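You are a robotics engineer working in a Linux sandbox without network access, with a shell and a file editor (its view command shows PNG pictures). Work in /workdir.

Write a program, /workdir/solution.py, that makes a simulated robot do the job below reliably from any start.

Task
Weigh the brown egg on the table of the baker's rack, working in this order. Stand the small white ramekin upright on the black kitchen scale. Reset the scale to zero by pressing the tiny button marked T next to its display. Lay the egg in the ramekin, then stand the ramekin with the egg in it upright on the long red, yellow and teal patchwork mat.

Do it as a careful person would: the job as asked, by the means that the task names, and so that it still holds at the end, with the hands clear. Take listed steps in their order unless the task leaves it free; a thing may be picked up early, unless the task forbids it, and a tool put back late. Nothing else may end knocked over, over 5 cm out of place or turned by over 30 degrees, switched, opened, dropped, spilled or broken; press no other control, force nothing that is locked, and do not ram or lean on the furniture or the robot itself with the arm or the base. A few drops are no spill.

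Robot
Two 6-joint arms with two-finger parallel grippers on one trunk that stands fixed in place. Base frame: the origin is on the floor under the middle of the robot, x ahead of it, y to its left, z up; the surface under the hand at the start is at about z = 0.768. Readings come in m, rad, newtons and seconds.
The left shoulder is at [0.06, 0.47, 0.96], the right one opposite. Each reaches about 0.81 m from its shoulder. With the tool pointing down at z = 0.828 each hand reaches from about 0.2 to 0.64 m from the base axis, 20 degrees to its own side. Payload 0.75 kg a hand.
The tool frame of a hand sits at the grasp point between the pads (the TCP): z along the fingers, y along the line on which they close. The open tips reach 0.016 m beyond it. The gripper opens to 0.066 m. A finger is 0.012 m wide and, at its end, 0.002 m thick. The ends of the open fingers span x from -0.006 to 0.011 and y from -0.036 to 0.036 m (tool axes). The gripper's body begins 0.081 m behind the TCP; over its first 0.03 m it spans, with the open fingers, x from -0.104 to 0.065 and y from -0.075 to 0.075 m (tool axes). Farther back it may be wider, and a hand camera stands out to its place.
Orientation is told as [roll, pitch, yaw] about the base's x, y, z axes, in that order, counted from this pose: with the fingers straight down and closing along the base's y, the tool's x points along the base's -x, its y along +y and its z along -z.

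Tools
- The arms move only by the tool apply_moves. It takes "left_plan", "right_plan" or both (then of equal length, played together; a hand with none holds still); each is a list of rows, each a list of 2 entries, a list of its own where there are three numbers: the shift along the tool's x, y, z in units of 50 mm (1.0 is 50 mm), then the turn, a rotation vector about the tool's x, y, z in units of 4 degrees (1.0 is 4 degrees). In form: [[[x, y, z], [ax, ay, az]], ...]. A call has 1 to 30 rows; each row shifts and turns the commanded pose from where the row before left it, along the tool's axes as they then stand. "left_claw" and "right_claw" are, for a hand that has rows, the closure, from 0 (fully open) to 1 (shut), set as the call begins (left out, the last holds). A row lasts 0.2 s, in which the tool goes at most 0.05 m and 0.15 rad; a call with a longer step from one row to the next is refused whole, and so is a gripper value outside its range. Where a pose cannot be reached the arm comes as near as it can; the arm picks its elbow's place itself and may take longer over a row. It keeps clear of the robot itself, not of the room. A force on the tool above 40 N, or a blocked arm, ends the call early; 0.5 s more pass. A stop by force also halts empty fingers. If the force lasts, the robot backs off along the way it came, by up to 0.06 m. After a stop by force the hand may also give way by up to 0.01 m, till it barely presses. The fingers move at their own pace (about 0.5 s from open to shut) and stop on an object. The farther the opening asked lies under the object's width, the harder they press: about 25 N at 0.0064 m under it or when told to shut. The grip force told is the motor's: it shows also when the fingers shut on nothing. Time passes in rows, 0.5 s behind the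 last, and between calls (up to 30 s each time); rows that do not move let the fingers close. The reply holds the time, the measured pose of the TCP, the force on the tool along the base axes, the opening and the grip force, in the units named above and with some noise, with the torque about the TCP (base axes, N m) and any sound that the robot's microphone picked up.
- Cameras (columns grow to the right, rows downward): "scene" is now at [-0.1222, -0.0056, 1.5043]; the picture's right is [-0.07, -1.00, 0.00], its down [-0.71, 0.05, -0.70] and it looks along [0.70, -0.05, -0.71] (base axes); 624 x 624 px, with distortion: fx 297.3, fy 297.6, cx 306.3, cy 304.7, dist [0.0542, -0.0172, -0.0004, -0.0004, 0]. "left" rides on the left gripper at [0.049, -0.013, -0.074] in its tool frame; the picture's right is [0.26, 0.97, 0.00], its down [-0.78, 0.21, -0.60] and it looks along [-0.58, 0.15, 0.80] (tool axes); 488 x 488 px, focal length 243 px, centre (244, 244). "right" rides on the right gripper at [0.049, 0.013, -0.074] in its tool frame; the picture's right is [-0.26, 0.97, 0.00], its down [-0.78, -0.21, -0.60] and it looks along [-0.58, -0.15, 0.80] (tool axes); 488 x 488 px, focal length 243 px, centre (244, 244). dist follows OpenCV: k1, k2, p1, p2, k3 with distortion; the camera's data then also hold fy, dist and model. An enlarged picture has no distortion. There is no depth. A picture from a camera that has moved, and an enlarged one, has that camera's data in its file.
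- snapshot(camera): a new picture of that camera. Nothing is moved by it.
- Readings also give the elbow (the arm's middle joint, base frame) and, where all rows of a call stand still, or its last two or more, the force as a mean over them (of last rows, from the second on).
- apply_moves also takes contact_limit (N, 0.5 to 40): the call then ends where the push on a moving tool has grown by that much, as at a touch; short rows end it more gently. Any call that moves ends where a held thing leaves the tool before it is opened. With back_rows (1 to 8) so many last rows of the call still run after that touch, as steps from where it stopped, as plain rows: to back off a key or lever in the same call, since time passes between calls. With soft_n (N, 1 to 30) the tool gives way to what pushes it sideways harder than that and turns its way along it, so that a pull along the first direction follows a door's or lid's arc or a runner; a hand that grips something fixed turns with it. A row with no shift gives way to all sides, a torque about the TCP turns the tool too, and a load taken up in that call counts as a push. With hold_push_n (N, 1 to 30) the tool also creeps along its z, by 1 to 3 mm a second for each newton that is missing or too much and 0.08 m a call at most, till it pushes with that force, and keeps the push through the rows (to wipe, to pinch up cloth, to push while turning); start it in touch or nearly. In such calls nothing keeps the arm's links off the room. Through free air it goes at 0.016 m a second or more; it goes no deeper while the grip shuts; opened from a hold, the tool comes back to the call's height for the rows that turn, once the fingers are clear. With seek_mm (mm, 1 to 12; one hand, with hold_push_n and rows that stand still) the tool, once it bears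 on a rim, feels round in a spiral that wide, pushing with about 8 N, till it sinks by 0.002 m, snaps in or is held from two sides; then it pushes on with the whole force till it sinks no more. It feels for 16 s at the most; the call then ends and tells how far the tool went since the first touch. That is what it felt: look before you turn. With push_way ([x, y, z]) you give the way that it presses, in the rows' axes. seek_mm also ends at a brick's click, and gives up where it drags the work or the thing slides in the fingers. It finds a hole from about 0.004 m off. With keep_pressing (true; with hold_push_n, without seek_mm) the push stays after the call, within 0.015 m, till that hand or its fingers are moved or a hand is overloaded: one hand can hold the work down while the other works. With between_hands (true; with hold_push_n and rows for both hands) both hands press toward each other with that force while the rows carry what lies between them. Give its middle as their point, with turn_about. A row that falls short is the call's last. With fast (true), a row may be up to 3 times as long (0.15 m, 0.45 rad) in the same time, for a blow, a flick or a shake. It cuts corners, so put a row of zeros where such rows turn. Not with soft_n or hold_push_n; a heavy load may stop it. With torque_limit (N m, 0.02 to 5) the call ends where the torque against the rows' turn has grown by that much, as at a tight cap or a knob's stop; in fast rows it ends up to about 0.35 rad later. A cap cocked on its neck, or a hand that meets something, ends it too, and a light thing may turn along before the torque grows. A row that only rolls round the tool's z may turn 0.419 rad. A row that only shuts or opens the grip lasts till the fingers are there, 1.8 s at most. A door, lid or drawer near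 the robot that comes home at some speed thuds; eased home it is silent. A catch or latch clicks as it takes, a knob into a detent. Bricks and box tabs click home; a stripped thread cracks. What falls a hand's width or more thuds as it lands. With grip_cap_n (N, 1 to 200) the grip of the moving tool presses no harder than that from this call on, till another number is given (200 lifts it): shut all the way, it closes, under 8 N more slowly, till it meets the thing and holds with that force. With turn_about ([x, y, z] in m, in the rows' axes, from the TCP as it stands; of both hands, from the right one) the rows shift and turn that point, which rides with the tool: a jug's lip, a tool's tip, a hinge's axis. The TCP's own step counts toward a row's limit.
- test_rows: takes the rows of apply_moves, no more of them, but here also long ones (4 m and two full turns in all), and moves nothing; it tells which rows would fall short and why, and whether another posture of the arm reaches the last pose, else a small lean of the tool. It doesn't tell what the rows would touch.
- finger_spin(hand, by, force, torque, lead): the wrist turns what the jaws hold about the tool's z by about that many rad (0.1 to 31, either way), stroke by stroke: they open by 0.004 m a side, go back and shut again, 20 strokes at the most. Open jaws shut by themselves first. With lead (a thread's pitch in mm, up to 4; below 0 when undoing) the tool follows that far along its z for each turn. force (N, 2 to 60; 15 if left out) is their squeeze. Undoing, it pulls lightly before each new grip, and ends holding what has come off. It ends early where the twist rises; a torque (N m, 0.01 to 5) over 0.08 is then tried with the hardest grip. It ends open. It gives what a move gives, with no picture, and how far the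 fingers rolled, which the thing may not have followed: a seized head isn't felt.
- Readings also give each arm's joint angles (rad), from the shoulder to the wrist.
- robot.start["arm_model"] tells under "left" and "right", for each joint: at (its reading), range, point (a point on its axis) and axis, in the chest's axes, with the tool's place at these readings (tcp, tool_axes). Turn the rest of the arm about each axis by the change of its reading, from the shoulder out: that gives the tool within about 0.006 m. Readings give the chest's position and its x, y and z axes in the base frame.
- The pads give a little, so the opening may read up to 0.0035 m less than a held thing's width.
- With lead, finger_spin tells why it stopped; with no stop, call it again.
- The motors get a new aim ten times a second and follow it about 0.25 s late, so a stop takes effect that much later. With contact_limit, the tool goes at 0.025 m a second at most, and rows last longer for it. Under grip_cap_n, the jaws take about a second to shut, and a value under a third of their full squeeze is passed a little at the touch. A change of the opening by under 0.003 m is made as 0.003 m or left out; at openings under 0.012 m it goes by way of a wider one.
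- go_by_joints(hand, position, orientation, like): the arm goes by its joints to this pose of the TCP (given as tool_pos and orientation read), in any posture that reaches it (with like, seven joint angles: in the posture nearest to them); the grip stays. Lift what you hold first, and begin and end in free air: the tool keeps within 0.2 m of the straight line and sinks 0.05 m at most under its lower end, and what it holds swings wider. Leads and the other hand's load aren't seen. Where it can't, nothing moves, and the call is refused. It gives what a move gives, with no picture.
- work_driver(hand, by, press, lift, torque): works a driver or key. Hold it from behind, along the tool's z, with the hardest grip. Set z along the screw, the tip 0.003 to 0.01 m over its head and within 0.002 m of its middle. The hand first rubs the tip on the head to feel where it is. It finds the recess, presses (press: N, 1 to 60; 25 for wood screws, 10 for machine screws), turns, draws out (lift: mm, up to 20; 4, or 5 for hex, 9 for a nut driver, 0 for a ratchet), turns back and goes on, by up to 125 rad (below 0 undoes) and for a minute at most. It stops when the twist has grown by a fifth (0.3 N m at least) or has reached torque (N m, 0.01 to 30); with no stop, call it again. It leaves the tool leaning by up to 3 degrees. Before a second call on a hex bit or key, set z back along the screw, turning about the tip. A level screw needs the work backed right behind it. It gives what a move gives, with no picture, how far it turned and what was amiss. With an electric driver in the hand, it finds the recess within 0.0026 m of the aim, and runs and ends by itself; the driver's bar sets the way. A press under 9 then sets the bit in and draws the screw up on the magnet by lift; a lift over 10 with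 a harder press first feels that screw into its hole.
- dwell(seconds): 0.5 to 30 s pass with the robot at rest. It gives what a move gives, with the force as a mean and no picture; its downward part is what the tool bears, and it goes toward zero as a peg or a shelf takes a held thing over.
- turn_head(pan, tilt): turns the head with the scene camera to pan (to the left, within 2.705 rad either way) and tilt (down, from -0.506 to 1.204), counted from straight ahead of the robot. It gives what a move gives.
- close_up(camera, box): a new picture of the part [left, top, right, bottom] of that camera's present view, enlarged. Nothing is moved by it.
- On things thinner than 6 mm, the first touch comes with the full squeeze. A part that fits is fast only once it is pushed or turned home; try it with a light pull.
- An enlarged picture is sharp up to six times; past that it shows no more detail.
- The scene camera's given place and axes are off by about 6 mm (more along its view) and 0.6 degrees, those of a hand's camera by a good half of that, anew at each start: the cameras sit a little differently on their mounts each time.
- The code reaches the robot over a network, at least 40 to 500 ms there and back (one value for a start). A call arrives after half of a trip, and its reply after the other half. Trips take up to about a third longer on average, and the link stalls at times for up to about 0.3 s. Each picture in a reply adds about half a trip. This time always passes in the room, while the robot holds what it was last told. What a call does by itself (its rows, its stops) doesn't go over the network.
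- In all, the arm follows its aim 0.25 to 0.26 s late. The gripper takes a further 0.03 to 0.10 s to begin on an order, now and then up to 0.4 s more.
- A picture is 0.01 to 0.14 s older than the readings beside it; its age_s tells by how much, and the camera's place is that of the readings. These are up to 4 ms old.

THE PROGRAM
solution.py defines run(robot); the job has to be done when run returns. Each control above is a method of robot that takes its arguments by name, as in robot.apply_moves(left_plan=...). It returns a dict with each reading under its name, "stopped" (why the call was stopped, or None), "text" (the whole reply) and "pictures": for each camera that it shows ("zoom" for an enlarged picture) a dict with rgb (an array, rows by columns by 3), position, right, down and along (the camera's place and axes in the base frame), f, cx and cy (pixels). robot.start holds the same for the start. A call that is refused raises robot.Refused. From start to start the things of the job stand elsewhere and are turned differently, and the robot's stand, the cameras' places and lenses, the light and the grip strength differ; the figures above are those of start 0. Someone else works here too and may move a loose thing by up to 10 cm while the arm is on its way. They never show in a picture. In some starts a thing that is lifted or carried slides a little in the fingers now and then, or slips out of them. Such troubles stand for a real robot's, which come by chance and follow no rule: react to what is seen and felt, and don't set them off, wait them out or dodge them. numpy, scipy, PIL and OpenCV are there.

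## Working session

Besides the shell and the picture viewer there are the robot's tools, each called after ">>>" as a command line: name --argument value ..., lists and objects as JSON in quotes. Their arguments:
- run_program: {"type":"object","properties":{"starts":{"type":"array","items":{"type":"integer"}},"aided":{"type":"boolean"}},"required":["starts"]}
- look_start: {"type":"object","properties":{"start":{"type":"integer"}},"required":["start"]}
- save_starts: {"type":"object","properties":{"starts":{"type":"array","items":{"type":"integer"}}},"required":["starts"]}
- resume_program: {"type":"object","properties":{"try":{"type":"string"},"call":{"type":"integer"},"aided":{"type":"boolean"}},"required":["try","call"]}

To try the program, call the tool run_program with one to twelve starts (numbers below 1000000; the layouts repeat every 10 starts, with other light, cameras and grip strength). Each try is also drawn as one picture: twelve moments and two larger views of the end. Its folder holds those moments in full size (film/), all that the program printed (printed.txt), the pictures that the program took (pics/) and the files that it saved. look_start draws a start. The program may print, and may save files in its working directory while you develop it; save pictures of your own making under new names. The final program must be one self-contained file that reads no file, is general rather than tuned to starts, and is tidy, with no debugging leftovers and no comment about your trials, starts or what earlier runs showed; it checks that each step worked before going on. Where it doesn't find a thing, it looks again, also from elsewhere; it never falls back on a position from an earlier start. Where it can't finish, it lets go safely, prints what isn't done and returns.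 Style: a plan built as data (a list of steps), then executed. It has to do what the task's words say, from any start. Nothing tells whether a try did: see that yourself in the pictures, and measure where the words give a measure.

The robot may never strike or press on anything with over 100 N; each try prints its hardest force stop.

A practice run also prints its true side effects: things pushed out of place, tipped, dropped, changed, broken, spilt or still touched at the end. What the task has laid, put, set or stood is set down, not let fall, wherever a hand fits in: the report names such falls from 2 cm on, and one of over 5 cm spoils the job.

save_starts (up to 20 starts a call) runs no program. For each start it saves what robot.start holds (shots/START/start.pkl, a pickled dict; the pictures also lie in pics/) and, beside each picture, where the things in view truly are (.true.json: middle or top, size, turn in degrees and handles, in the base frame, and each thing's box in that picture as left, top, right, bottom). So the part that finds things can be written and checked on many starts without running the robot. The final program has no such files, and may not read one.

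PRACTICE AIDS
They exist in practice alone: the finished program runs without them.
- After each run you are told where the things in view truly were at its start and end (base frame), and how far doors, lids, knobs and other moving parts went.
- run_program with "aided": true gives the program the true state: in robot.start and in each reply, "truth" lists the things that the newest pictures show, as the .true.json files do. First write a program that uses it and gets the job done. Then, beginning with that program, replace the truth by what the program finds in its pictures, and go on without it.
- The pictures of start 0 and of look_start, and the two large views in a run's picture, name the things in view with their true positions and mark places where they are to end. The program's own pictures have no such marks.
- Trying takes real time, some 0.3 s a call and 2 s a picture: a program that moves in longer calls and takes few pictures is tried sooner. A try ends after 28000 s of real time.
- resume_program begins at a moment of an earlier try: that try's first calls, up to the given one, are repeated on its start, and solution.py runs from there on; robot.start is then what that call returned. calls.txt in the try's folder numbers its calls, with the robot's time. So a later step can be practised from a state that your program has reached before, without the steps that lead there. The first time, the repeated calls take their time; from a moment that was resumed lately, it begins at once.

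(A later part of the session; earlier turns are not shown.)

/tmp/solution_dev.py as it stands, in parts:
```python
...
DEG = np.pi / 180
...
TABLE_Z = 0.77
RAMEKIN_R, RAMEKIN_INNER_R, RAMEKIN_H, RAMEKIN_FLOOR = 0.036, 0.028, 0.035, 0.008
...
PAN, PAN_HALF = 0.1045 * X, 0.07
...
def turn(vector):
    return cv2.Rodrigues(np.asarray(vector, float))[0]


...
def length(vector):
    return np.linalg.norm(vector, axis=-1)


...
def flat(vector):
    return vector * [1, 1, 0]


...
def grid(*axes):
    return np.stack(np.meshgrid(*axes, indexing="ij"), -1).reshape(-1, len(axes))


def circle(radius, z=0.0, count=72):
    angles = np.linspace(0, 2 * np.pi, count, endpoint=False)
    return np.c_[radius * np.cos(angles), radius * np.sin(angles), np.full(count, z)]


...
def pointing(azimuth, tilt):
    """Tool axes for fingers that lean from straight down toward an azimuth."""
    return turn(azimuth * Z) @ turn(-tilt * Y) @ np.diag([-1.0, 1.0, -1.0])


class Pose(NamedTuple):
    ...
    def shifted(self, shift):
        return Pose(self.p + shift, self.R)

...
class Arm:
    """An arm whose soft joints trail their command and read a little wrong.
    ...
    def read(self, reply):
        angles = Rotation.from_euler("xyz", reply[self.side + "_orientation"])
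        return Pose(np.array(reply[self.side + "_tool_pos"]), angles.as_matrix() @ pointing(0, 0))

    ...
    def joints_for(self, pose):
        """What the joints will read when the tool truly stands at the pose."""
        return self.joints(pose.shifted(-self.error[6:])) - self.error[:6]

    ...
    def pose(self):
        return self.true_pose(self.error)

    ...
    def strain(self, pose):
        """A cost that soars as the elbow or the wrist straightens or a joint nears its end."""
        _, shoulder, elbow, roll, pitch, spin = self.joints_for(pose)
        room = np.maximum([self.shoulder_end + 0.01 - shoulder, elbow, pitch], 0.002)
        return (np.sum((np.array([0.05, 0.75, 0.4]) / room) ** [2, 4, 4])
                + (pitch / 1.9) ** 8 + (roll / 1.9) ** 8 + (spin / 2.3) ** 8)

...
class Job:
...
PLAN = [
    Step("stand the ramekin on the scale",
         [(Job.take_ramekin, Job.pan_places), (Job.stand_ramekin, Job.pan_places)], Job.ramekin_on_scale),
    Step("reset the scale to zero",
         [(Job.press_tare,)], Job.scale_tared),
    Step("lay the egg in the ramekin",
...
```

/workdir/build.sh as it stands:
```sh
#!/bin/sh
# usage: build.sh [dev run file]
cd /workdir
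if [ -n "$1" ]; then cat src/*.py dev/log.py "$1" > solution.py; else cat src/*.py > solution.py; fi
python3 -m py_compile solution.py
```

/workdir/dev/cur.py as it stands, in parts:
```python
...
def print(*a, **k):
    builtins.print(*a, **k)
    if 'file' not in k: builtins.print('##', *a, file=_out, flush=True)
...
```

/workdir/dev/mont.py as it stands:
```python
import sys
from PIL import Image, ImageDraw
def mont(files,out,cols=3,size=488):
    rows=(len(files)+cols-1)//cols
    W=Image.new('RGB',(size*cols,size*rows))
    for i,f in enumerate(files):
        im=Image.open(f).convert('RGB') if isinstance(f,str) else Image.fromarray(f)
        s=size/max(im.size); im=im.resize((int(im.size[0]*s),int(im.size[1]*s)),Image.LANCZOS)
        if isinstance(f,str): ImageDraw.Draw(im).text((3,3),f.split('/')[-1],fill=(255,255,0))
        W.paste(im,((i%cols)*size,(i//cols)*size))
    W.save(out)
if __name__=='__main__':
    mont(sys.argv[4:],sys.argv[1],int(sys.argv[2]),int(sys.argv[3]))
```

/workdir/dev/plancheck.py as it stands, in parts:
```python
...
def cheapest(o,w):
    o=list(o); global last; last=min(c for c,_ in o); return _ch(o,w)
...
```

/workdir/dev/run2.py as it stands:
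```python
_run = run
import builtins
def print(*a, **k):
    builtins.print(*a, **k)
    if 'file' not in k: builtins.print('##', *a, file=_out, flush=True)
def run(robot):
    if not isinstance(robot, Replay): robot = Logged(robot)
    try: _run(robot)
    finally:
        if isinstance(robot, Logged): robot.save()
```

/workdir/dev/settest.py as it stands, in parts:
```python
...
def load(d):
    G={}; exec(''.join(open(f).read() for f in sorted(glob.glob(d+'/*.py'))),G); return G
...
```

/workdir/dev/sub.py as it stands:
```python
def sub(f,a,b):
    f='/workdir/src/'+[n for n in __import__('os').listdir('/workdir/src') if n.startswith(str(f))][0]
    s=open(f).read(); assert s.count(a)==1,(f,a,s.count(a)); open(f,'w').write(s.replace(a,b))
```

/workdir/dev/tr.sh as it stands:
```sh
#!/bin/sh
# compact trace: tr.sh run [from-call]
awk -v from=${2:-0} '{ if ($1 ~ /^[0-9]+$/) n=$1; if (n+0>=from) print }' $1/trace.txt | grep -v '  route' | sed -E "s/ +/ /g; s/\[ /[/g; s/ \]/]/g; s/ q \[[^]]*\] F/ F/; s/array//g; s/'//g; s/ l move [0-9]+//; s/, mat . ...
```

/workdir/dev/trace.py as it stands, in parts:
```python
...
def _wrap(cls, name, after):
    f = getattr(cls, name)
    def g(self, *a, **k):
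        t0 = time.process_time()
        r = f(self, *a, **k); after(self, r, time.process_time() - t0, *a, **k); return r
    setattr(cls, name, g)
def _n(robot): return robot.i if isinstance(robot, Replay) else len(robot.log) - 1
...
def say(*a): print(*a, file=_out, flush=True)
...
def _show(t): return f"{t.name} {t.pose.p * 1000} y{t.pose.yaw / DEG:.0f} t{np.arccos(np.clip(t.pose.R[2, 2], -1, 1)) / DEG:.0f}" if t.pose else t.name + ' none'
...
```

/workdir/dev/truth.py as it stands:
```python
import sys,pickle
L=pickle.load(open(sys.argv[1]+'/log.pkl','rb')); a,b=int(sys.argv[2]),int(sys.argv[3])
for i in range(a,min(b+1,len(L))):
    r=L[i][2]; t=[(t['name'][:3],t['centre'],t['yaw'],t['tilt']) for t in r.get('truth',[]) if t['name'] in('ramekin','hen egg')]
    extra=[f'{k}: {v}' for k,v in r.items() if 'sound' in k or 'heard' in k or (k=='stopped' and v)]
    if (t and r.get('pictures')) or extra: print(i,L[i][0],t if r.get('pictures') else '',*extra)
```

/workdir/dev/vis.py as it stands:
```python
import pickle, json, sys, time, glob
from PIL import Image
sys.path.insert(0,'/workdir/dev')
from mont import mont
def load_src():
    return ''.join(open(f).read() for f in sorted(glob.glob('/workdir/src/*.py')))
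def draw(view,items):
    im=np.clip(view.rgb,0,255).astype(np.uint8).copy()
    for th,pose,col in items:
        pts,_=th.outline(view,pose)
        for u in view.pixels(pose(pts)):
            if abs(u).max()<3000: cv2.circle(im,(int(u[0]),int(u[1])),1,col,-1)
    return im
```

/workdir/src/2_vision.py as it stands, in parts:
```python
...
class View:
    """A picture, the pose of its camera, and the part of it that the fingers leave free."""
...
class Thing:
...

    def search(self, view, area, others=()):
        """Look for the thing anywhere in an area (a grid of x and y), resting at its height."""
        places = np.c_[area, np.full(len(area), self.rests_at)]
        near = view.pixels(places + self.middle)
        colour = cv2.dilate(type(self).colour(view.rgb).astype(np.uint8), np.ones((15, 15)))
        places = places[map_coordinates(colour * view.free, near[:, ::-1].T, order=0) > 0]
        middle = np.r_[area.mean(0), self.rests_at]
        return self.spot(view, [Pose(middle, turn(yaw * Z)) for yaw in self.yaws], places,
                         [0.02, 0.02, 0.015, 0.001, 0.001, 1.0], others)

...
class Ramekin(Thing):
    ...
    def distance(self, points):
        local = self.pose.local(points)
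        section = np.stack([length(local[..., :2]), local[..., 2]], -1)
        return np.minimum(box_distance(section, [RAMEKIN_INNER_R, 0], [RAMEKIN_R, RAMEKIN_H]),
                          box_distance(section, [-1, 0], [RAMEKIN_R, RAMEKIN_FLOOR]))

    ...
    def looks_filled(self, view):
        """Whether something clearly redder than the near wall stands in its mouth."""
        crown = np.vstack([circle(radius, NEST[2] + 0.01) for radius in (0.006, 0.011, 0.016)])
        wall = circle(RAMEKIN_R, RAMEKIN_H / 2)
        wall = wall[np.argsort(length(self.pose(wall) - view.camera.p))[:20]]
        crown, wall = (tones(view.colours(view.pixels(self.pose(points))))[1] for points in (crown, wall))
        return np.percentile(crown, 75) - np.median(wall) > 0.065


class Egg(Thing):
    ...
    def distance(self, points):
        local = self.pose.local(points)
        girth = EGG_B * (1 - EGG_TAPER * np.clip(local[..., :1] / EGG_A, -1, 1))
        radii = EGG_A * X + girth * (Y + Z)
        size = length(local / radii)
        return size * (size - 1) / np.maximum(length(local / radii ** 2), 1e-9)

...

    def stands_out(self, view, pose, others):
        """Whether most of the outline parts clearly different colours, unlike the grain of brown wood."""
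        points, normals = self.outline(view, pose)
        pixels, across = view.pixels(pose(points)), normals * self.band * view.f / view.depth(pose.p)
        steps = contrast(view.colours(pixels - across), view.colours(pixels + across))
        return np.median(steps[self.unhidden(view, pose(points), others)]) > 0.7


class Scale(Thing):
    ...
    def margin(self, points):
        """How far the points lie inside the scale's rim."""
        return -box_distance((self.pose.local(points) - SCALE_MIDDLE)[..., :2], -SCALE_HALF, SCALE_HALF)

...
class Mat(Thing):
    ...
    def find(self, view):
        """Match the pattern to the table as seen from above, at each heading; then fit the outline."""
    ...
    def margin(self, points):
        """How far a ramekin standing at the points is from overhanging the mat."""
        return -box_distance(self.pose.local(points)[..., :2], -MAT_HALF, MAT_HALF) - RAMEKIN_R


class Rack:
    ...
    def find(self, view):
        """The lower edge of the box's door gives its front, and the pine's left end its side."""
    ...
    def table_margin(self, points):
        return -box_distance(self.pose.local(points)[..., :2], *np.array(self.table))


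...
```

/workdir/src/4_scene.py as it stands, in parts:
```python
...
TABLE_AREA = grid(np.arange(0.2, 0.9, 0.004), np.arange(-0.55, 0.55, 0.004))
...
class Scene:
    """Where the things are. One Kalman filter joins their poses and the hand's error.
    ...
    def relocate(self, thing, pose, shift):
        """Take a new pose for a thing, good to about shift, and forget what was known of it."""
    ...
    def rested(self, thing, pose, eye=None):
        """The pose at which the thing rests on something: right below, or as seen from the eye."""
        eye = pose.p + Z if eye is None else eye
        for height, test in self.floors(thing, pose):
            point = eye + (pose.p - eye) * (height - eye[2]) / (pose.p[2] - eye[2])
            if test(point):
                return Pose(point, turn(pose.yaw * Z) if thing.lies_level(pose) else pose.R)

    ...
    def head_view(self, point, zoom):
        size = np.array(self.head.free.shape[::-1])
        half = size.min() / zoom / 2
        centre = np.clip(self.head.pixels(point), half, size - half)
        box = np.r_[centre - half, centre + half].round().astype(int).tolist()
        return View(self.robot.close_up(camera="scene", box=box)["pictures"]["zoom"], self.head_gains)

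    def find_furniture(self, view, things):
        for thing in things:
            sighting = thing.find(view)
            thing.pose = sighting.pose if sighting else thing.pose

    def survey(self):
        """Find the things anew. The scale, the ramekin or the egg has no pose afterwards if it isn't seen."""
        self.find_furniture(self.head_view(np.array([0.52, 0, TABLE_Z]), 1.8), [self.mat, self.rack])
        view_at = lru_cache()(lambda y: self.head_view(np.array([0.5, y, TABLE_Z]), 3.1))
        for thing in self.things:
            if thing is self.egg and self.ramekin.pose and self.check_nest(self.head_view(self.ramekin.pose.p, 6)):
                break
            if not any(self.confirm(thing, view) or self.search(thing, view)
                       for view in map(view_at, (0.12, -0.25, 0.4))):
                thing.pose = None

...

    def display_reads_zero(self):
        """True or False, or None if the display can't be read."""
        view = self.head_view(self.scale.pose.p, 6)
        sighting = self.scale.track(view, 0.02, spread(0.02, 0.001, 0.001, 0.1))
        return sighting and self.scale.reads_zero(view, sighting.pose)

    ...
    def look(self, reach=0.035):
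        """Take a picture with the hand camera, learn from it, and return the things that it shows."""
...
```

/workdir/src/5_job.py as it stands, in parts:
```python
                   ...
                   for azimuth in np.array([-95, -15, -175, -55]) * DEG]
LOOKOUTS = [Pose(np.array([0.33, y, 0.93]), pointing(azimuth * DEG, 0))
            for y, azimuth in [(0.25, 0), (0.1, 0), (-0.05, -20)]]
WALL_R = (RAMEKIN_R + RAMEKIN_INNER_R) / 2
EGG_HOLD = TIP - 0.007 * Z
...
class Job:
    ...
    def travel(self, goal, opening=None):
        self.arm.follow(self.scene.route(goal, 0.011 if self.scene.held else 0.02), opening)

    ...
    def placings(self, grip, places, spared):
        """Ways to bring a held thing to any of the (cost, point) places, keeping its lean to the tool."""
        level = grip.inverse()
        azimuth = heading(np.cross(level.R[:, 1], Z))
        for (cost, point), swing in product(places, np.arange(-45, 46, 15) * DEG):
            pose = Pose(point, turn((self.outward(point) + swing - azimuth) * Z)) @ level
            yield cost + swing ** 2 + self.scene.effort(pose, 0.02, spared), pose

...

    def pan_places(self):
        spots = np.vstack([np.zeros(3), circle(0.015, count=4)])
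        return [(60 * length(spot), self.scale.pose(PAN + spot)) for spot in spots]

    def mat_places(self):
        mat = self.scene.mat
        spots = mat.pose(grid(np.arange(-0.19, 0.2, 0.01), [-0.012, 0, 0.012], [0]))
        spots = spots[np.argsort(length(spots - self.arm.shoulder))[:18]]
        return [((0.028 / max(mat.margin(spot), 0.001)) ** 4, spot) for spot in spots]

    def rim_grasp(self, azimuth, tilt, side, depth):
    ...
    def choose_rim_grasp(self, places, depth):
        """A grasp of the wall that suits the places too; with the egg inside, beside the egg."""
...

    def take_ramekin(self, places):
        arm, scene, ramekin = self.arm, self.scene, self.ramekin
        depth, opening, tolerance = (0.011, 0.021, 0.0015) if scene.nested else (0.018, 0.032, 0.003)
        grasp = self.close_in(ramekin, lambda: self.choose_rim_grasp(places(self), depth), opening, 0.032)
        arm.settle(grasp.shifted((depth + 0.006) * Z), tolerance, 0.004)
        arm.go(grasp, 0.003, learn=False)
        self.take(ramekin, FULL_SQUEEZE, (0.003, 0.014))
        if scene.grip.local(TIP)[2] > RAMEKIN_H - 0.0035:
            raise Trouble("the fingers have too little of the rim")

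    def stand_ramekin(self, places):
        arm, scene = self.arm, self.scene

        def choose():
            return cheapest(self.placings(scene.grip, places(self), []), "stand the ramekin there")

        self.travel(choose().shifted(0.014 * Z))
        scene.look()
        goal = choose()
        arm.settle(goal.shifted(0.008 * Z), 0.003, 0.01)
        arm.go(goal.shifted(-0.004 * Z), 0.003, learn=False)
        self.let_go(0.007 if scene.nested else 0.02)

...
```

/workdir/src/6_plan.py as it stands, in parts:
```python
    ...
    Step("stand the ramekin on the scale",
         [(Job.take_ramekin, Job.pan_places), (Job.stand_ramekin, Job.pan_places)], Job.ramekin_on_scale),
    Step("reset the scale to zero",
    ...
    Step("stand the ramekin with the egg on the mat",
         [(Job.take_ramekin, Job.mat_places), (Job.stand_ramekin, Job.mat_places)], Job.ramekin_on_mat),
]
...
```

View /tmp/m.png

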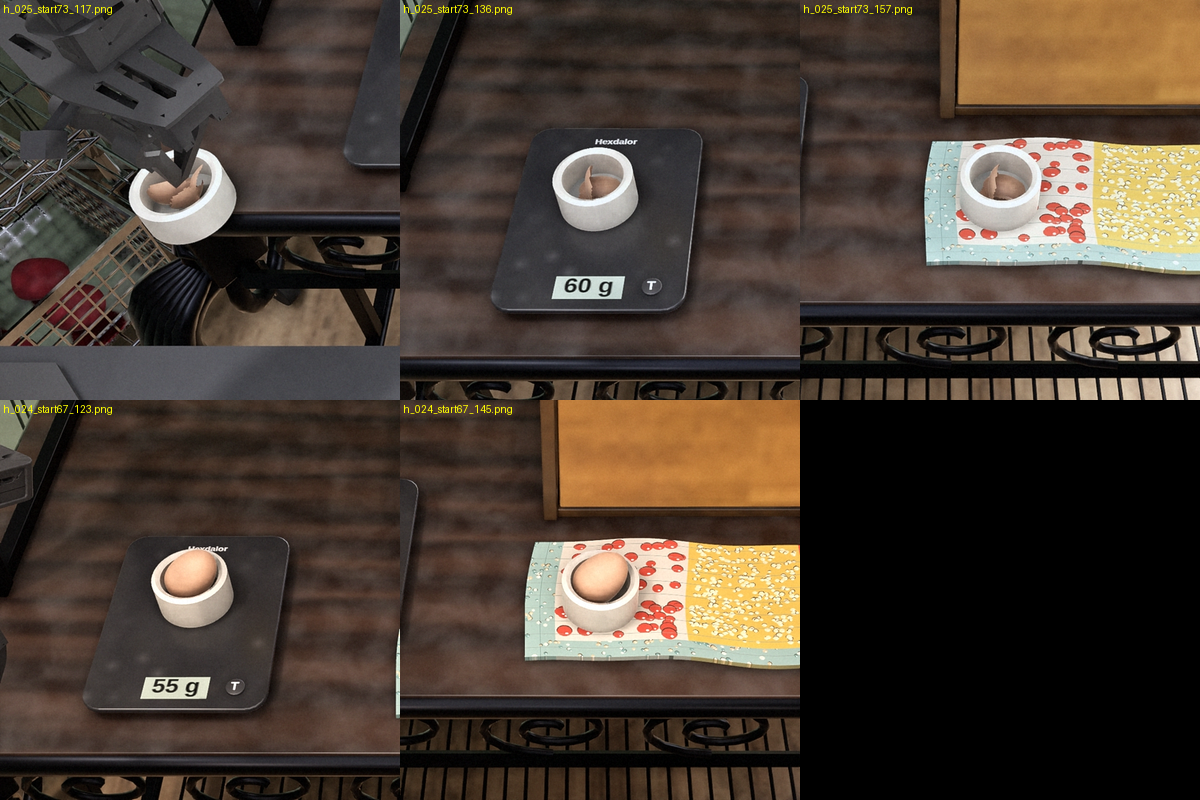

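```bash
cd /workdir; cat dev/eggfp.py; cat dev/supports.py; cat > t.py <<'EOF'
import sys,glob
exec(open('/workdir/dev/vis.py').read()); exec(load_src())
np.set_printoptions(precision=2,suppress=True,linewidth=220)
L=pickle.load(open('runs/025_start73/log.pkl','rb'))
class R: start=L[0][2]
arm=Arm(R,'left'); sc=Scene(R,arm)
for i in range(77,89):
    n,k,r=L[i]
    if n=='close_up' and 150<k['box'][2]-k['box'][0]<250:
        v=View(r['pictures']['zoom'],sc.head_gains); sc.egg.pose=None
        s=sc.search(sc.egg,v); print(i,s and (s.pose.p,s.visible,s.support))
for p,az,t in [((.33,.25,.93),0,0),((.33,.1,.93),-20,10),((.36,.06,.93),-75,25),((.38,.08,.95),-80,30),((.4,.05,.95),-80,30),((.35,.3,.95),20,20)]:
    print(p,az,t,arm.strain(Pose(np.array(p),pointing(az*DEG,t*DEG))),arm.joints_for(Pose(np.array(p),pointing(az*DEG,t*DEG))))
EOF
python3 t.py
```

```text
exec(open('/workdir/dev/vis.py').read()); exec(load_src())
np.set_printoptions(suppress=True,linewidth=200,precision=0)
for run in sys.argv[1:]:
    L=pickle.load(open(run+'/log.pkl','rb'))
    class R: start=L[0][2]
    sc=Scene(R,Arm(R,'left')); out=[]; n3=0
    for i,(n,k,r) in enumerate(L):
        if n!='close_up' or k['camera']!='scene': continue
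        z=624/(k['box'][2]-k['box'][0]); v=View(r['pictures']['zoom'],sc.head_gains)
        T={t['name']:t for t in r.get('truth',[])}
        if z<2 and not sc.mat.pose: sc.find_furniture(v,[sc.mat,sc.rack])
        elif 2<z<4 and 'hen egg' in T and T['hen egg']['centre'][2]<.795 and 'ramekin' in T and n3<2:
            n3+=1
            sc.ramekin.pose=sc.egg.pose=None; sc.search(sc.scale,v); sc.search(sc.ramekin,v)
            s=sc.search(sc.egg,v); c=np.array(T['hen egg']['centre'])
            out.append(f"true {s.support:.2f} d{length(sc.egg.pose.p-c)*1000:.0f} y{wrap(sc.egg.pose.yaw-T['hen egg']['yaw']*DEG)/DEG:.0f}" if s else 'MISS')
            keep=TABLE_AREA; TABLE_AREA=keep[length(keep-(sc.egg.pose.p if s else c)[:2])>.055]; sc.egg.pose=None
            s=sc.search(sc.egg,v); TABLE_AREA=keep
            if s: out.append(f"FALSE {s.support:.2f} {sc.egg.pose.p*1000}")
    print(run,*out,sep=' | ',flush=True)
import sys
exec(open('/workdir/dev/vis.py').read())
import builtins
for RUN in sys.argv[1:]:
    exec(open(RUN+'/solution.py').read().replace("open('trace.txt', 'w')","open('/tmp/trace%d.txt','w')"%hash(RUN)))
    print=lambda *a,**k: None
    out=[]; rob=Replay(RUN)
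    _t=Thing.track
    def tr(s,v,reach,spread,others=()):
        r=_t(s,v,reach,spread,others)
        if isinstance(s,Egg) and r:
            pts,n=s.outline(v,r.pose); cl=s.unhidden(v,r.pose(pts),others)
            px=v.pixels(r.pose(pts))[cl]; ac=n[cl]*s.band*v.f/v.depth(r.pose.p)
            c=contrast(v.colours(px-ac),v.colours(px+ac))
            out.append(f'{rob.i}:{r.support:.2f}/{np.median(c):.1f}' if r.support<.8 or np.median(c)<.9 else '.')
        return r
    Thing.track=tr
    try: run(rob)
    except Replay.End: pass
    builtins.print(RUN,*out,flush=True)
80 None
81 (array([0.23, 0.12, 0.79]), np.float64(0.53125), np.float64(0.568113421004773))
82 None
86 None
87 (array([ 0.25, -0.07,  0.76]), np.float64(1.0), np.float64(0.5504562908853144))
88 (array([0.23, 0.03, 0.79]), np.float64(0.625), np.float64(0.5748591933359471))
(0.33, 0.25, 0.93) 0 0 0.06705586675346015 [-0.68  0.25  1.75  0.    1.14 -0.68]
(0.33, 0.1, 0.93) -20 10 0.112431051533134 [-0.99  0.5   1.41  0.12  1.09 -0.68]
(0.36, 0.06, 0.93) -75 25 0.1412489717751671 [-0.87  0.52  1.44 -0.25  0.8   0.58]
(0.38, 0.08, 0.95) -80 30 0.13308995815102995 [-0.77  0.48  1.46 -0.42  0.81  0.86]
(0.4, 0.05, 0.95) -80 30 0.1665694462172686 [-0.78  0.59  1.29 -0.39  0.86  0.81]
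(0.35, 0.3, 0.95) 20 20 0.06367956554819915 [-0.71  0.08  1.92  0.36  0.99 -1.24]
```

```bash
cd /workdir; cat > t.py <<'EOF'
exec(open('dev/sub.py').read())
sub(2,'''    def stands_out(self, view, pose, others):''','''    def search(self, view, area, others=()):
        """With no hint of where it lies, it takes a clearer outline to tell it from other round things."""
        sighting = super().search(view, area, others)
        return sighting if sighting and sighting.support > 0.7 else None

    def stands_out(self, view, pose, others):''')
sub(2,"np.median(wall) > 0.065","np.median(wall) > 0.055")
sub(5,'''LOOKOUTS = [Pose(np.array([0.33, y, 0.93]), pointing(azimuth * DEG, 0))
            for y, azimuth in [(0.25, 0), (0.1, 0), (-0.05, -20)]]
''','''LOOKOUTS = [Pose(np.array([0.37, y, 0.95]), pointing(azimuth * DEG, tilt * DEG))
            for y, azimuth, tilt in [(0.28, 0, 10), (0.12, -10, 10), (0.08, -80, 25)]]
''')
EOF
python3 t.py; cat > dev/moved.py <<'EOF'
import sys,pickle,numpy as np,os
for RUN in sys.argv[1:]:
    if not os.path.exists(RUN+'/log.pkl'): continue
    L=pickle.load(open(RUN+'/log.pkl','rb')); last={}; out=[]
    for i,(n,k,r) in enumerate(L):
        for t in (r.get('truth') or []) if r.get('pictures') else []:
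            if t['name'] in('ramekin','hen egg','kitchen scale','quilted table mat'):
                c=np.array(t['centre']); p=last.get(t['name'])
                if p is not None and np.linalg.norm((c-p[1])[:2])>.012 and abs(c[2]-p[1][2])<.004:
                    out.append(f"{t['name'][:7]} {p[0]}->{i} {((c-p[1])*1000).round()} z{c[2]}")
                last[t['name']]=(i,c)
    if out: print(RUN,*out,sep=' | ')
EOF
python3 dev/moved.py runs/01[0348]* runs/02[45]*; dev/tr.sh runs/024_start67 0 150 | grep -E "##|grip"
```

```text
runs/013_start43 | ramekin 19->26 [36. 40. -2.] z0.798
runs/025_start73 | ramekin 90->92 [  -1. -150.    3.] z0.895 | hen egg 90->92 [   0. -150.    3.] z0.909
## Next: stand the ramekin on the scale
18 grip 200 0.0097 32.8
## Next: reset the scale to zero
50 grip 200 0.0 24.4
## Next: lay the egg in the ramekin
## Trouble: the egg isnt where it was
## Next: lay the egg in the ramekin
104 grip 10 0.0423 7.8
## Next: stand the ramekin with the egg on the mat
133 grip 200 0.0064 32.1
## All steps are done.
```

```bash
cd /workdir; dev/tr.sh runs/024_start67 55 210 | head -40; python3 dev/truth.py runs/024_start67 55 105 | cut -c1-140 | awk 'NR%3==1'
```

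```text
59 survey 3.6s [scale [391.9 254.4 787.9] y0 t0, ramekin [494.2 245.6 788.] y38 t0, egg [476.8 55.8 791.2] y-85 t0
60 zero? True
## Next: lay the egg in the ramekin
 choose 0.7s az -85 tilt 45 q [-0.57, 0.94, 1.35, -1.2, 0.65, 1.81]
61 [473.1 95.9 859.3] miss [-1.3 1.4 -0.5] F [-7.1, 1.7, -3.1] w 0.0658
62 look 0.4s [egg [484.7 91.9 789.3] y112 t6] e [0. -0.6 -0.5 -0.2 1.1 0.4] [7.7 -9.4 -0.7] 
## Trouble: the egg isnt where it was
63 [250. 330. 990.] miss [-0.9 0.3 -0.8] F [-3.0, 5.1, -2.4] w 0.0658
 filled False 0.005
69 survey 5.2s [scale [391.8 254.5 788.] y0 t0, ramekin [494.2 245.6 788.] y38 t0, egg none
 filled False 0.003
76 survey 4.7s [scale [391.8 254.5 788.] y0 t0, ramekin [501.9 250.6 788.] y38 t0, egg none
 filled False 0.006
83 survey 5.4s [scale [391.8 254.5 788.] y0 t0, ramekin [494.2 245.6 788.] y38 t0, egg none
 filled False 0.007
90 survey 5.5s [scale [391. 250.4 788.] y-0 t0, ramekin [494.2 245.6 788.] y38 t0, egg none
91 [330. 250. 930.] miss [-2.1 0.1 -4.] F [-3.2, 1.8, -6.6] w 0.0658
93 [330. 100. 930.] miss [0.1 0.2 -0.9] F [-2.3, 2.7, -1.6] w 0.0658
95 [250. 330. 990.] miss [0.2 0.2 1.1] F [-6.0, 5.5, -4.6] w 0.0658
96 zero? True
## Next: lay the egg in the ramekin
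 choose 1.0s az -24 tilt 0 q [-0.72, 1.03, 0.96, 0.0, 1.14, -0.3]
97 [471.5 107.7 850.2] miss [1.3 -1.9 0.7] F [-10.1, 7.8, -3.8] w 0.0658
98 look 0.3s [egg [465. 109.2 792.2] y-34 t3] e [0. 0.1 -0.2 -0.8 1.1 0.5] [8.6 -9.1 -3.7] 
 choose 1.3s az -27 tilt 0 q [-0.73, 1.0, 0.99, 0.01, 1.14, -0.26]
99 [466.7 108.3 826.2] miss [2. -2. -0.3] F [12.8, -12.1, -0.2] w 0.0658
100 look 0.2s [egg [465.8 112.2 792.2] y-35 t4] e [0. 0.1 -0.3 -0.1 1.4 0.5] [8.4 -9.7 -4.] 
101 [467.6 111.3 801.2] miss [0.8 1.4 2.2] F [-3.9, 3.4, -1.1] w 0.0658
102 [467.6 111.3 801.2] miss [0.6 -0.5 1.4] F [-3.3, 3.0, -1.8] w 0.0658
103 look 0.2s [egg [468.8 112.9 792.2] y-35 t6] e [0. 0. -0.2 0.7 0.9 0.6] [7.6 -9.8 -3.6] 
104 grip 10 0.0423 7.8
105 [470.3 111.2 817.5] miss [-0.1 -0.2 -1.] F [-0.4, 0.1, -3.1] w 0.0423
106 look 0.1s [egg [468.7 110.6 804.4] y-37 t9] e [0. 0. -0.2 0.7 0.9 0.6] [7.6 -9.8 -3.6] (([1. , -1.2, 12.4]), np.float64(-3.6))
 choose 0.1s az -57 tilt 40 q [-0.27, 0.6, 1.83, -1.27, 0.45, 1.81]
107 [491.4 252.3 871.8] miss [0.8 0.3 0.] F [-1.9, -0.7, -2.8] w 0.0423
108 look 0.2s [egg [489.9 243. 861.] y-71 t46, ramekin [494. 247.7 787.9] y38 t0] e [-0.1 0.2 0.1 2.6 1.3 -0.1] [8.9 -14.1 1.8] (([0.7, -1.3, 12.8]), np.float64(-3.2))
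109 [490.9 254.9 861.7] miss [-0.5 1.4 -1.3] F [-2.9, 0.6, -3.7] w 0.0423
110 [490.9 254.9 861.7] miss [0.4 -0.1 0.6] F [6.9, 0.1, -1.5] w 0.0423
111 look 0.1s [egg [493.6 249.2 851.1] y-70 t45, ramekin [494.5 248.7 787.9] y38 t0] e [-0.2 0.4 0.4 3.2 0.4 -0.1] [8.1 -15.9 4.3] (([0.8, -1.1, 12.7]), np.float64(-3.2))
112 [491.3 255.8 839.6] miss [-0.5 0.7 -2.1] F [-0.2, -0.8, -3.2] w 0.0423
55 close_up [('ram', [0.492, 0.258, 0.805], 35.0, 0), ('hen', [0.463, 0.119, 0.791], -36.0, 0)]
58 close_up [('ram', [0.492, 0.258, 0.805], 35.0, 0), ('hen', [0.463, 0.119, 0.791], -36.0, 0)]
62 snapshot [('ram', [0.492, 0.258, 0.805], 35.0, 0), ('hen', [0.463, 0.119, 0.791], -36.0, 0)]
67 close_up [('ram', [0.492, 0.258, 0.805], 35.0, 0), ('hen', [0.463, 0.119, 0.791], -36.0, 0)]
71 snapshot [('ram', [0.492, 0.258, 0.805], 35.0, 0), ('hen', [0.463, 0.119, 0.791], -36.0, 0)]
74 close_up [('ram', [0.492, 0.258, 0.805], 35.0, 0), ('hen', [0.463, 0.119, 0.791], -36.0, 0)]
78 snapshot [('ram', [0.492, 0.258, 0.805], 35.0, 0), ('hen', [0.463, 0.119, 0.791], -36.0, 0)]
81 close_up [('ram', [0.492, 0.258, 0.805], 35.0, 0), ('hen', [0.463, 0.119, 0.791], -36.0, 0)]
85 snapshot [('ram', [0.492, 0.258, 0.805], 35.0, 0), ('hen', [0.463, 0.119, 0.791], -36.0, 0)]
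88 close_up [('ram', [0.492, 0.258, 0.805], 35.0, 0), ('hen', [0.463, 0.119, 0.791], -36.0, 0)]
92 snapshot [('ram', [0.492, 0.258, 0.805], 35.0, 0), ('hen', [0.463, 0.119, 0.791], -36.0, 0)]
98 snapshot [('ram', [0.492, 0.258, 0.805], 35.0, 0), ('hen', [0.463, 0.119, 0.791], -36.0, 0)]
```

```bash
cd /workdir; python3 dev/headtest.py runs/024_start67 runs/025_start64 runs/026* 2>&1 | cut -c1-200
```

```text
runs/024_start67 [ 93. 100. 103.] mat [ 436. -191.  775.] rack [538.  24. 770.]
   9 scale [  8. -10.   0.] s0.99 l0 0.8s ramekin [  6. -10.   0.] s0.93 l0 0.3s egg [  7. -10.   0.] s0.95 l0 1.2s 
   29 scale [  8. -10.   0.] s0.99 l0 1.0s ramekin [  7. -10.   0.] s0.88 l0 0.3s egg [  7. -10.   0.] s0.95 l0 1.6s 
   56 scale [  3. -12.   0.] s0.99 l0 1.3s ramekin [  2. -12.   0.] s0.89 l0 0.4s egg [  3. -12.   0.] s0.94 l0 1.5s 
   122 scale [  8. -10.   0.] s0.97 l0 1.1s ramekin [  8. -10.   0.] s0.87 l0 0.3s egg MISS 1.8s 
   144 scale [  8. -10.   0.] s0.97 l0 0.9s ramekin [  8. -10.  -1.] s0.62 l0 0.4s egg [ 4. -9. -2.] s0.93 l0 1.4s nested
runs/025_start64 [ 94. 100.  98.] mat [ 477. -237.  775.] rack [570. -23. 770.]
   13 scale [ 0. -9.  0.] s0.99 l0 0.7s ramekin [-2. -8.  0.] s0.94 l0 0.2s egg [-4. -9.  0.] s0.97 l0 1.2s 
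runs/026_start55 [102. 100.  93.] mat [ 389. -283.  775.] rack [491. -58. 770.]
   16 scale [9. 8. 0.] s1.00 l0 0.8s ramekin [8. 7. 0.] s0.95 l0 0.3s egg [11.  7.  0.] s0.92 l0 1.2s 
runs/026_start73 [ 99. 100.  98.] mat [ 441. -229.  775.] rack [544. -15. 770.]
   16 scale [11.  3.  0.] s0.99 l0 1.0s ramekin [10.  1. -0.] s0.93 l0 0.3s egg [13.  2.  0.] s0.96 l0 1.1s 
runs/026_start74 [ 99. 100.  95.] mat [ 476. -233.  775.] rack [583. -20. 770.]
   16 scale [ 1. -1.  0.] s0.99 l0 0.8s ramekin [-1. -2.  0.] s0.94 l0 0.2s egg [-0. -3.  0.] s0.98 l0 1.6s 
runs/026_start75 [100. 100.  93.] mat [ 376. -279.  775.] rack [475. -62. 770.]
   16 scale [-3.  1.  0.] s1.00 l0 1.1s ramekin [-3.  1.  0.] s0.96 l0 0.2s egg [-7.  1.  0.] s0.92 l0 0.9s 
runs/026_start76 [103. 100.  91.] mat [ 432. -286.  775.] rack [535. -64. 770.]
   16 scale [6. 3. 0.] s0.99 l0 0.8s ramekin [4. 1. 0.] s0.95 l0 0.3s egg [7. 1. 0.] s0.98 l0 1.1s 
runs/026_start77 [ 91. 100. 104.] mat [ 428. -183.  775.] rack [539.  31. 770.]
   16 scale [ 2. -2.  0.] s0.99 l0 1.2s ramekin [ 0. -3.  0.] s0.94 l0 0.4s egg [-0. -3.  0.] s0.94 l0 1.4s 
runs/026_start78 [100. 100.  96.] mat [ 483. -226.  775.] rack [592.  -0. 770.]
   16 scale [0. 8. 0.] s0.99 l0 0.5s ramekin [0. 7. 0.] s0.93 l0 0.2s egg [0. 8. 0.] s0.89 l0 1.1s 
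runs/026_start79 [ 99. 100.  92.] mat [ 482. -224.  775.] rack [584.  -8. 770.]
   16 scale [4. 6. 0.] s0.99 l0 0.9s ramekin [3. 6. 0.] s0.94 l0 0.3s egg [0. 7. 0.] s0.97 l0 1.3s 
```

```bash
cd /workdir; cat > t.py <<'EOF'
exec(open('dev/sub.py').read())
sub(4,'''    def find_furniture(self, view, things):''','''    def overview(self):
        return self.head_view(np.array([0.52, 0, TABLE_Z]), 1.8)

    def find_furniture(self, view, things):''')
sub(4,'''self.find_furniture(self.head_view(np.array([0.52, 0, TABLE_Z]), 1.8), [self.mat, self.rack])''','''self.find_furniture(self.overview(), [self.mat, self.rack])''')
sub(4,'''    def display_reads_zero(self):''','''    def has_moved(self, base):
        """Whether the scale or the mat is clearly seen at another place, which is then noted."""
        if base is self.mat:
            sighting = base.find(self.overview())
        else:
            view = self.head_view(base.pose.p, 3.1)
            sighting = base.search(view, TABLE_AREA[length(TABLE_AREA - base.pose.p[:2]) < 0.16])
            if sighting and sighting.support < 0.85:
                return False
        if not sighting or length(flat(sighting.pose.p - base.pose.p)) < 0.02:
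            return False
        if base is self.mat:
            base.pose = sighting.pose
        else:
            self.relocate(base, self.rested(base, sighting.pose, view.camera.p), 0.005)
        return True

    def display_reads_zero(self):''')
sub(5,'''    def pan_places(self):
        spots = np.vstack([np.zeros(3), circle(0.015, count=4)])
        return [(60 * length(spot), self.scale.pose(PAN + spot)) for spot in spots]

    def mat_places(self):
        mat = self.scene.mat
        spots = mat.pose(grid(np.arange(-0.19, 0.2, 0.01), [-0.012, 0, 0.012], [0]))
        spots = spots[np.argsort(length(spots - self.arm.shoulder))[:18]]
        return [((0.028 / max(mat.margin(spot), 0.001)) ** 4, spot) for spot in spots]
''','''    def places_on(self, base):
        """Where the ramekin may stand on the scale or on the mat, as (cost, point) pairs."""
        if base is self.scale:
            spots = np.vstack([np.zeros(3), circle(0.015, count=4)])
            return [(60 * length(spot), base.pose(PAN + spot)) for spot in spots]
        spots = base.pose(grid(np.arange(-0.19, 0.2, 0.01), [-0.012, 0, 0.012], [0]))
        spots = spots[np.argsort(length(spots - self.arm.shoulder))[:18]]
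        return [((0.028 / max(base.margin(spot), 0.001)) ** 4, spot) for spot in spots]
''')
sub(5,'''    def take_ramekin(self, places):
        arm, scene, ramekin = self.arm, self.scene, self.ramekin
''','''    def take_ramekin(self, bound_for):
        arm, scene, ramekin = self.arm, self.scene, self.ramekin
        places = self.places_on(getattr(scene, bound_for))
''')
sub(5,"self.choose_rim_grasp(places(self), depth)","self.choose_rim_grasp(places, depth)")
sub(5,'''    def stand_ramekin(self, places):
        arm, scene = self.arm, self.scene

        def choose():
            return cheapest(self.placings(scene.grip, places(self), []), "stand the ramekin there")

        self.travel(choose().shifted(0.014 * Z))
        scene.look()
''','''    def stand_ramekin(self, on):
        arm, scene, base = self.arm, self.scene, getattr(self.scene, on)

        def choose():
            return cheapest(self.placings(scene.grip, self.places_on(base), []), f"stand the ramekin on the {on}")

        for _ in range(3):
            self.travel(choose().shifted(0.014 * Z))
            if not scene.has_moved(base):
                break
        scene.look()
''')
sub(6,'[(Job.take_ramekin, Job.pan_places), (Job.stand_ramekin, Job.pan_places)]','[(Job.take_ramekin, "scale"), (Job.stand_ramekin, "scale")]')
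sub(6,'[(Job.take_ramekin, Job.mat_places), (Job.stand_ramekin, Job.mat_places)]','[(Job.take_ramekin, "mat"), (Job.stand_ramekin, "mat")]')
EOF
python3 t.py; grep -n "pan_places\|mat_places" dev/*.py | cut -c1-160; cat dev/plancheck.py
```

```text
dev/exp_walls.py:18:PLAN[3].actions[0] = (take_ramekin, Job.mat_places)
dev/plancheck.py:24:        g=job.choose_rim_grasp(job.pan_places(),.018); out+=['ram',d(job,g)]; goto(job,sc.standoff(g)); hold(job,sc.ramekin,g)
dev/plancheck.py:25:        g=cheapest(job.placings(sc.grip,job.pan_places(),[]),'pan'); goto(job,g.shifted(.014*Z)); drop(job,g); goto(job,PARKING['left'])
dev/plancheck.py:32:        g=job.choose_rim_grasp(job.mat_places(),.009); out+=['| ram2',d(job,g)]; goto(job,sc.standoff(g)); hold(job,sc.ramekin,g)
dev/plancheck.py:33:        g=cheapest(job.placings(sc.grip,job.mat_places(),[]),'mat'); out+=['mat',d(job,g)]; goto(job,g.shifted(.014*Z)); drop(job,g); goto(j
dev/run1.py:6:        job.take_ramekin(Job.pan_places); job.stand_ramekin(Job.pan_places); job.park(); sc.survey(); sc.display_reads_zero()
dev/run1.py:9:        job.take_ramekin(Job.mat_places); job.stand_ramekin(Job.mat_places); job.park(); sc.survey(); sc.display_reads_zero()
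exec(open('/workdir/dev/vis.py').read()); exec(load_src())
np.set_printoptions(suppress=True,linewidth=200,precision=2)
_ch=cheapest
def cheapest(o,w):
    o=list(o); global last; last=min(c for c,_ in o); return _ch(o,w)
def d(job,p): return f"c{last:.0f} az{heading(np.cross(p.R[:,1],Z))/DEG:.0f} t{np.arcsin(p.R[:,2]@np.cross(p.R[:,1],Z))/DEG:.0f}"
def goto(job,g,berth=None):
    job.scene.route(g,0.011 if job.scene.held else 0.02); job.arm.reading=g; job.scene.carry_along()
def hold(job,t,g): job.arm.reading=g; job.scene.held=t; job.scene.grip=g.inverse()@t.pose; job.arm.reading=g.shifted(.014*Z); job.scene.carry_along()
def drop(job,g): job.arm.reading=g; job.scene.release(); job.arm.reading=g.shifted(.03*Z)
SEED,MOVE=int(sys.argv[1]),float(sys.argv[2]); rng=np.random.default_rng(SEED)
for s in [int(a) for a in sys.argv[3:]]:
    class R: start=pickle.load(open(f'/workdir/shots/{s}/start.pkl','rb'))
    T={t['name']:t for t in json.load(open(f'/workdir/shots/{s}/pics/000_scene.true.json'))['things']}
    job=Job(R); sc=job.scene; c=np.array(T['kitchen scale']['centre']); off=flat(c-[.52,.26,0])
    sc.scale.pose=Pose(c+[-.0865,0,.009]); sc.mat.pose=Pose(np.array([.481,-.183,.775])+off,turn(np.pi/2*Z)); sc.rack.pose=Pose(np.array([.586,.045,.77])+off)
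    for _ in range(1000):
        a=rng.uniform(0,7,2); r=MOVE*rng.uniform(.4,1,2)
        pr=np.array(T['ramekin']['centre'])-.017*Z+r[0]*turn(a[0]*Z)@X; pe=np.array(T['hen egg']['centre'])+r[1]*turn(a[1]*Z)@X
        if not MOVE or all(sc.scale.margin(p)<-m and sc.mat.margin(p)+RAMEKIN_R<-m and sc.rack.distance(p+.02*Z)>m+.01 and sc.rack.table_margin(p)>m for p,m in((pr,.04),(pe,.03))) and length(pr-pe)>.08: break
    sc.ramekin.pose=Pose(pr); sc.egg.pose=Pose(pe,turn((T['hen egg']['yaw']*DEG+(rng.normal()*.3 if MOVE else 0))*Z))
    out=[f'{s} R{pr[:2]} E{pe[:2]} y{sc.egg.pose.yaw/DEG:.0f} d{length(flat(pe-job.arm.shoulder)):.2f}']; job.arm.reading=PARKING['left']; job.arm.reply=dict(job.arm.reply)
    try:
        g=job.choose_rim_grasp(job.pan_places(),.018); out+=['ram',d(job,g)]; goto(job,sc.standoff(g)); hold(job,sc.ramekin,g)
        g=cheapest(job.placings(sc.grip,job.pan_places(),[]),'pan'); goto(job,g.shifted(.014*Z)); drop(job,g); goto(job,PARKING['left'])
        for _ in range(3):
            g=job.choose_egg_grasp(); skew=wrap(heading(np.cross(g.R[:,1],Z))-sc.egg.pose.yaw,np.pi)/DEG; out+=['| egg',d(job,g),f'sk{skew:.0f}']
            goto(job,sc.standoff(g)); hold(job,sc.egg,g)
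            if abs(skew)<25: break
            g=job.choose_egg_berth(); out+=['berth',d(job,g)]; goto(job,g.shifted(.012*Z)); drop(job,g)
        g=job.choose_egg_release(); out+=['| rel',d(job,g)]; g=job.egg_over_ramekin(g.R); goto(job,g.shifted(.032*Z)); drop(job,g); goto(job,PARKING['left'])
        g=job.choose_rim_grasp(job.mat_places(),.009); out+=['| ram2',d(job,g)]; goto(job,sc.standoff(g)); hold(job,sc.ramekin,g)
        g=cheapest(job.placings(sc.grip,job.mat_places(),[]),'mat'); out+=['mat',d(job,g)]; goto(job,g.shifted(.014*Z)); drop(job,g); goto(job,PARKING['left'])
    except Trouble as e: out+=['FAIL',str(e),f'{last:.0f}']
    print(*out,flush=True)
```

```bash
cd /workdir; sed -i 's/job.pan_places()/job.places_on(sc.scale)/g; s/job.mat_places()/job.places_on(sc.mat)/g' dev/plancheck.py; cat > dev/corrupt.py <<'EOF'

def _corrupt(step, k, names):
    action, *args = PLAN[step].actions[k]
    state = []
    def g(job, *a):
        if not state:
            state.append(1); sc = job.scene
            rng = np.random.default_rng(int(abs(sc.robot.start['left_tool_pos'][0]) * 1e4) + 10 * step + k)
            things = [getattr(sc, n) for n in names]
            for _ in range(200):
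                d = rng.uniform(0.025, 0.1) * turn(rng.uniform(0, 7) * Z) @ X
                p = things[0].pose.p + d
                ok = sc.rack.distance(p + .02 * Z) > .05 and sc.rack.table_margin(p) > .04
                if names[0] == 'scale': ok = ok and sc.mat.margin(p - .085 * Y) < -RAMEKIN_R and (sc.held is not sc.ramekin or sc.scale.margin(sc.ramekin.pose.p - d) < -.04)
                elif names[0] in ('ramekin', 'egg'): ok = ok and sc.scale.margin(p) < -.04 and sc.mat.margin(p) < -RAMEKIN_R - .04
                if ok: break
            for t in things: t.pose = t.pose.shifted(d)
            print('CORRUPT', names, d * 1000)
        return action(job, *a)
    PLAN[step].actions[k] = (g, *args)
_corrupt(0, 0, ['ramekin']); _corrupt(0, 1, ['scale']); _corrupt(1, 0, ['scale', 'ramekin'])
_corrupt(2, 0, ['egg']); _corrupt(2, 1, ['scale', 'ramekin']); _corrupt(3, 1, ['mat'])
_wrap(Scene, 'has_moved', lambda s, r, dt, b: say(_n(s.robot), 'moved?', r, _show(b)))
EOF
cat dev/trace.py dev/corrupt.py dev/run2.py > dev/cur.py; ./build.sh dev/cur.py
```

```text
(no output)
```

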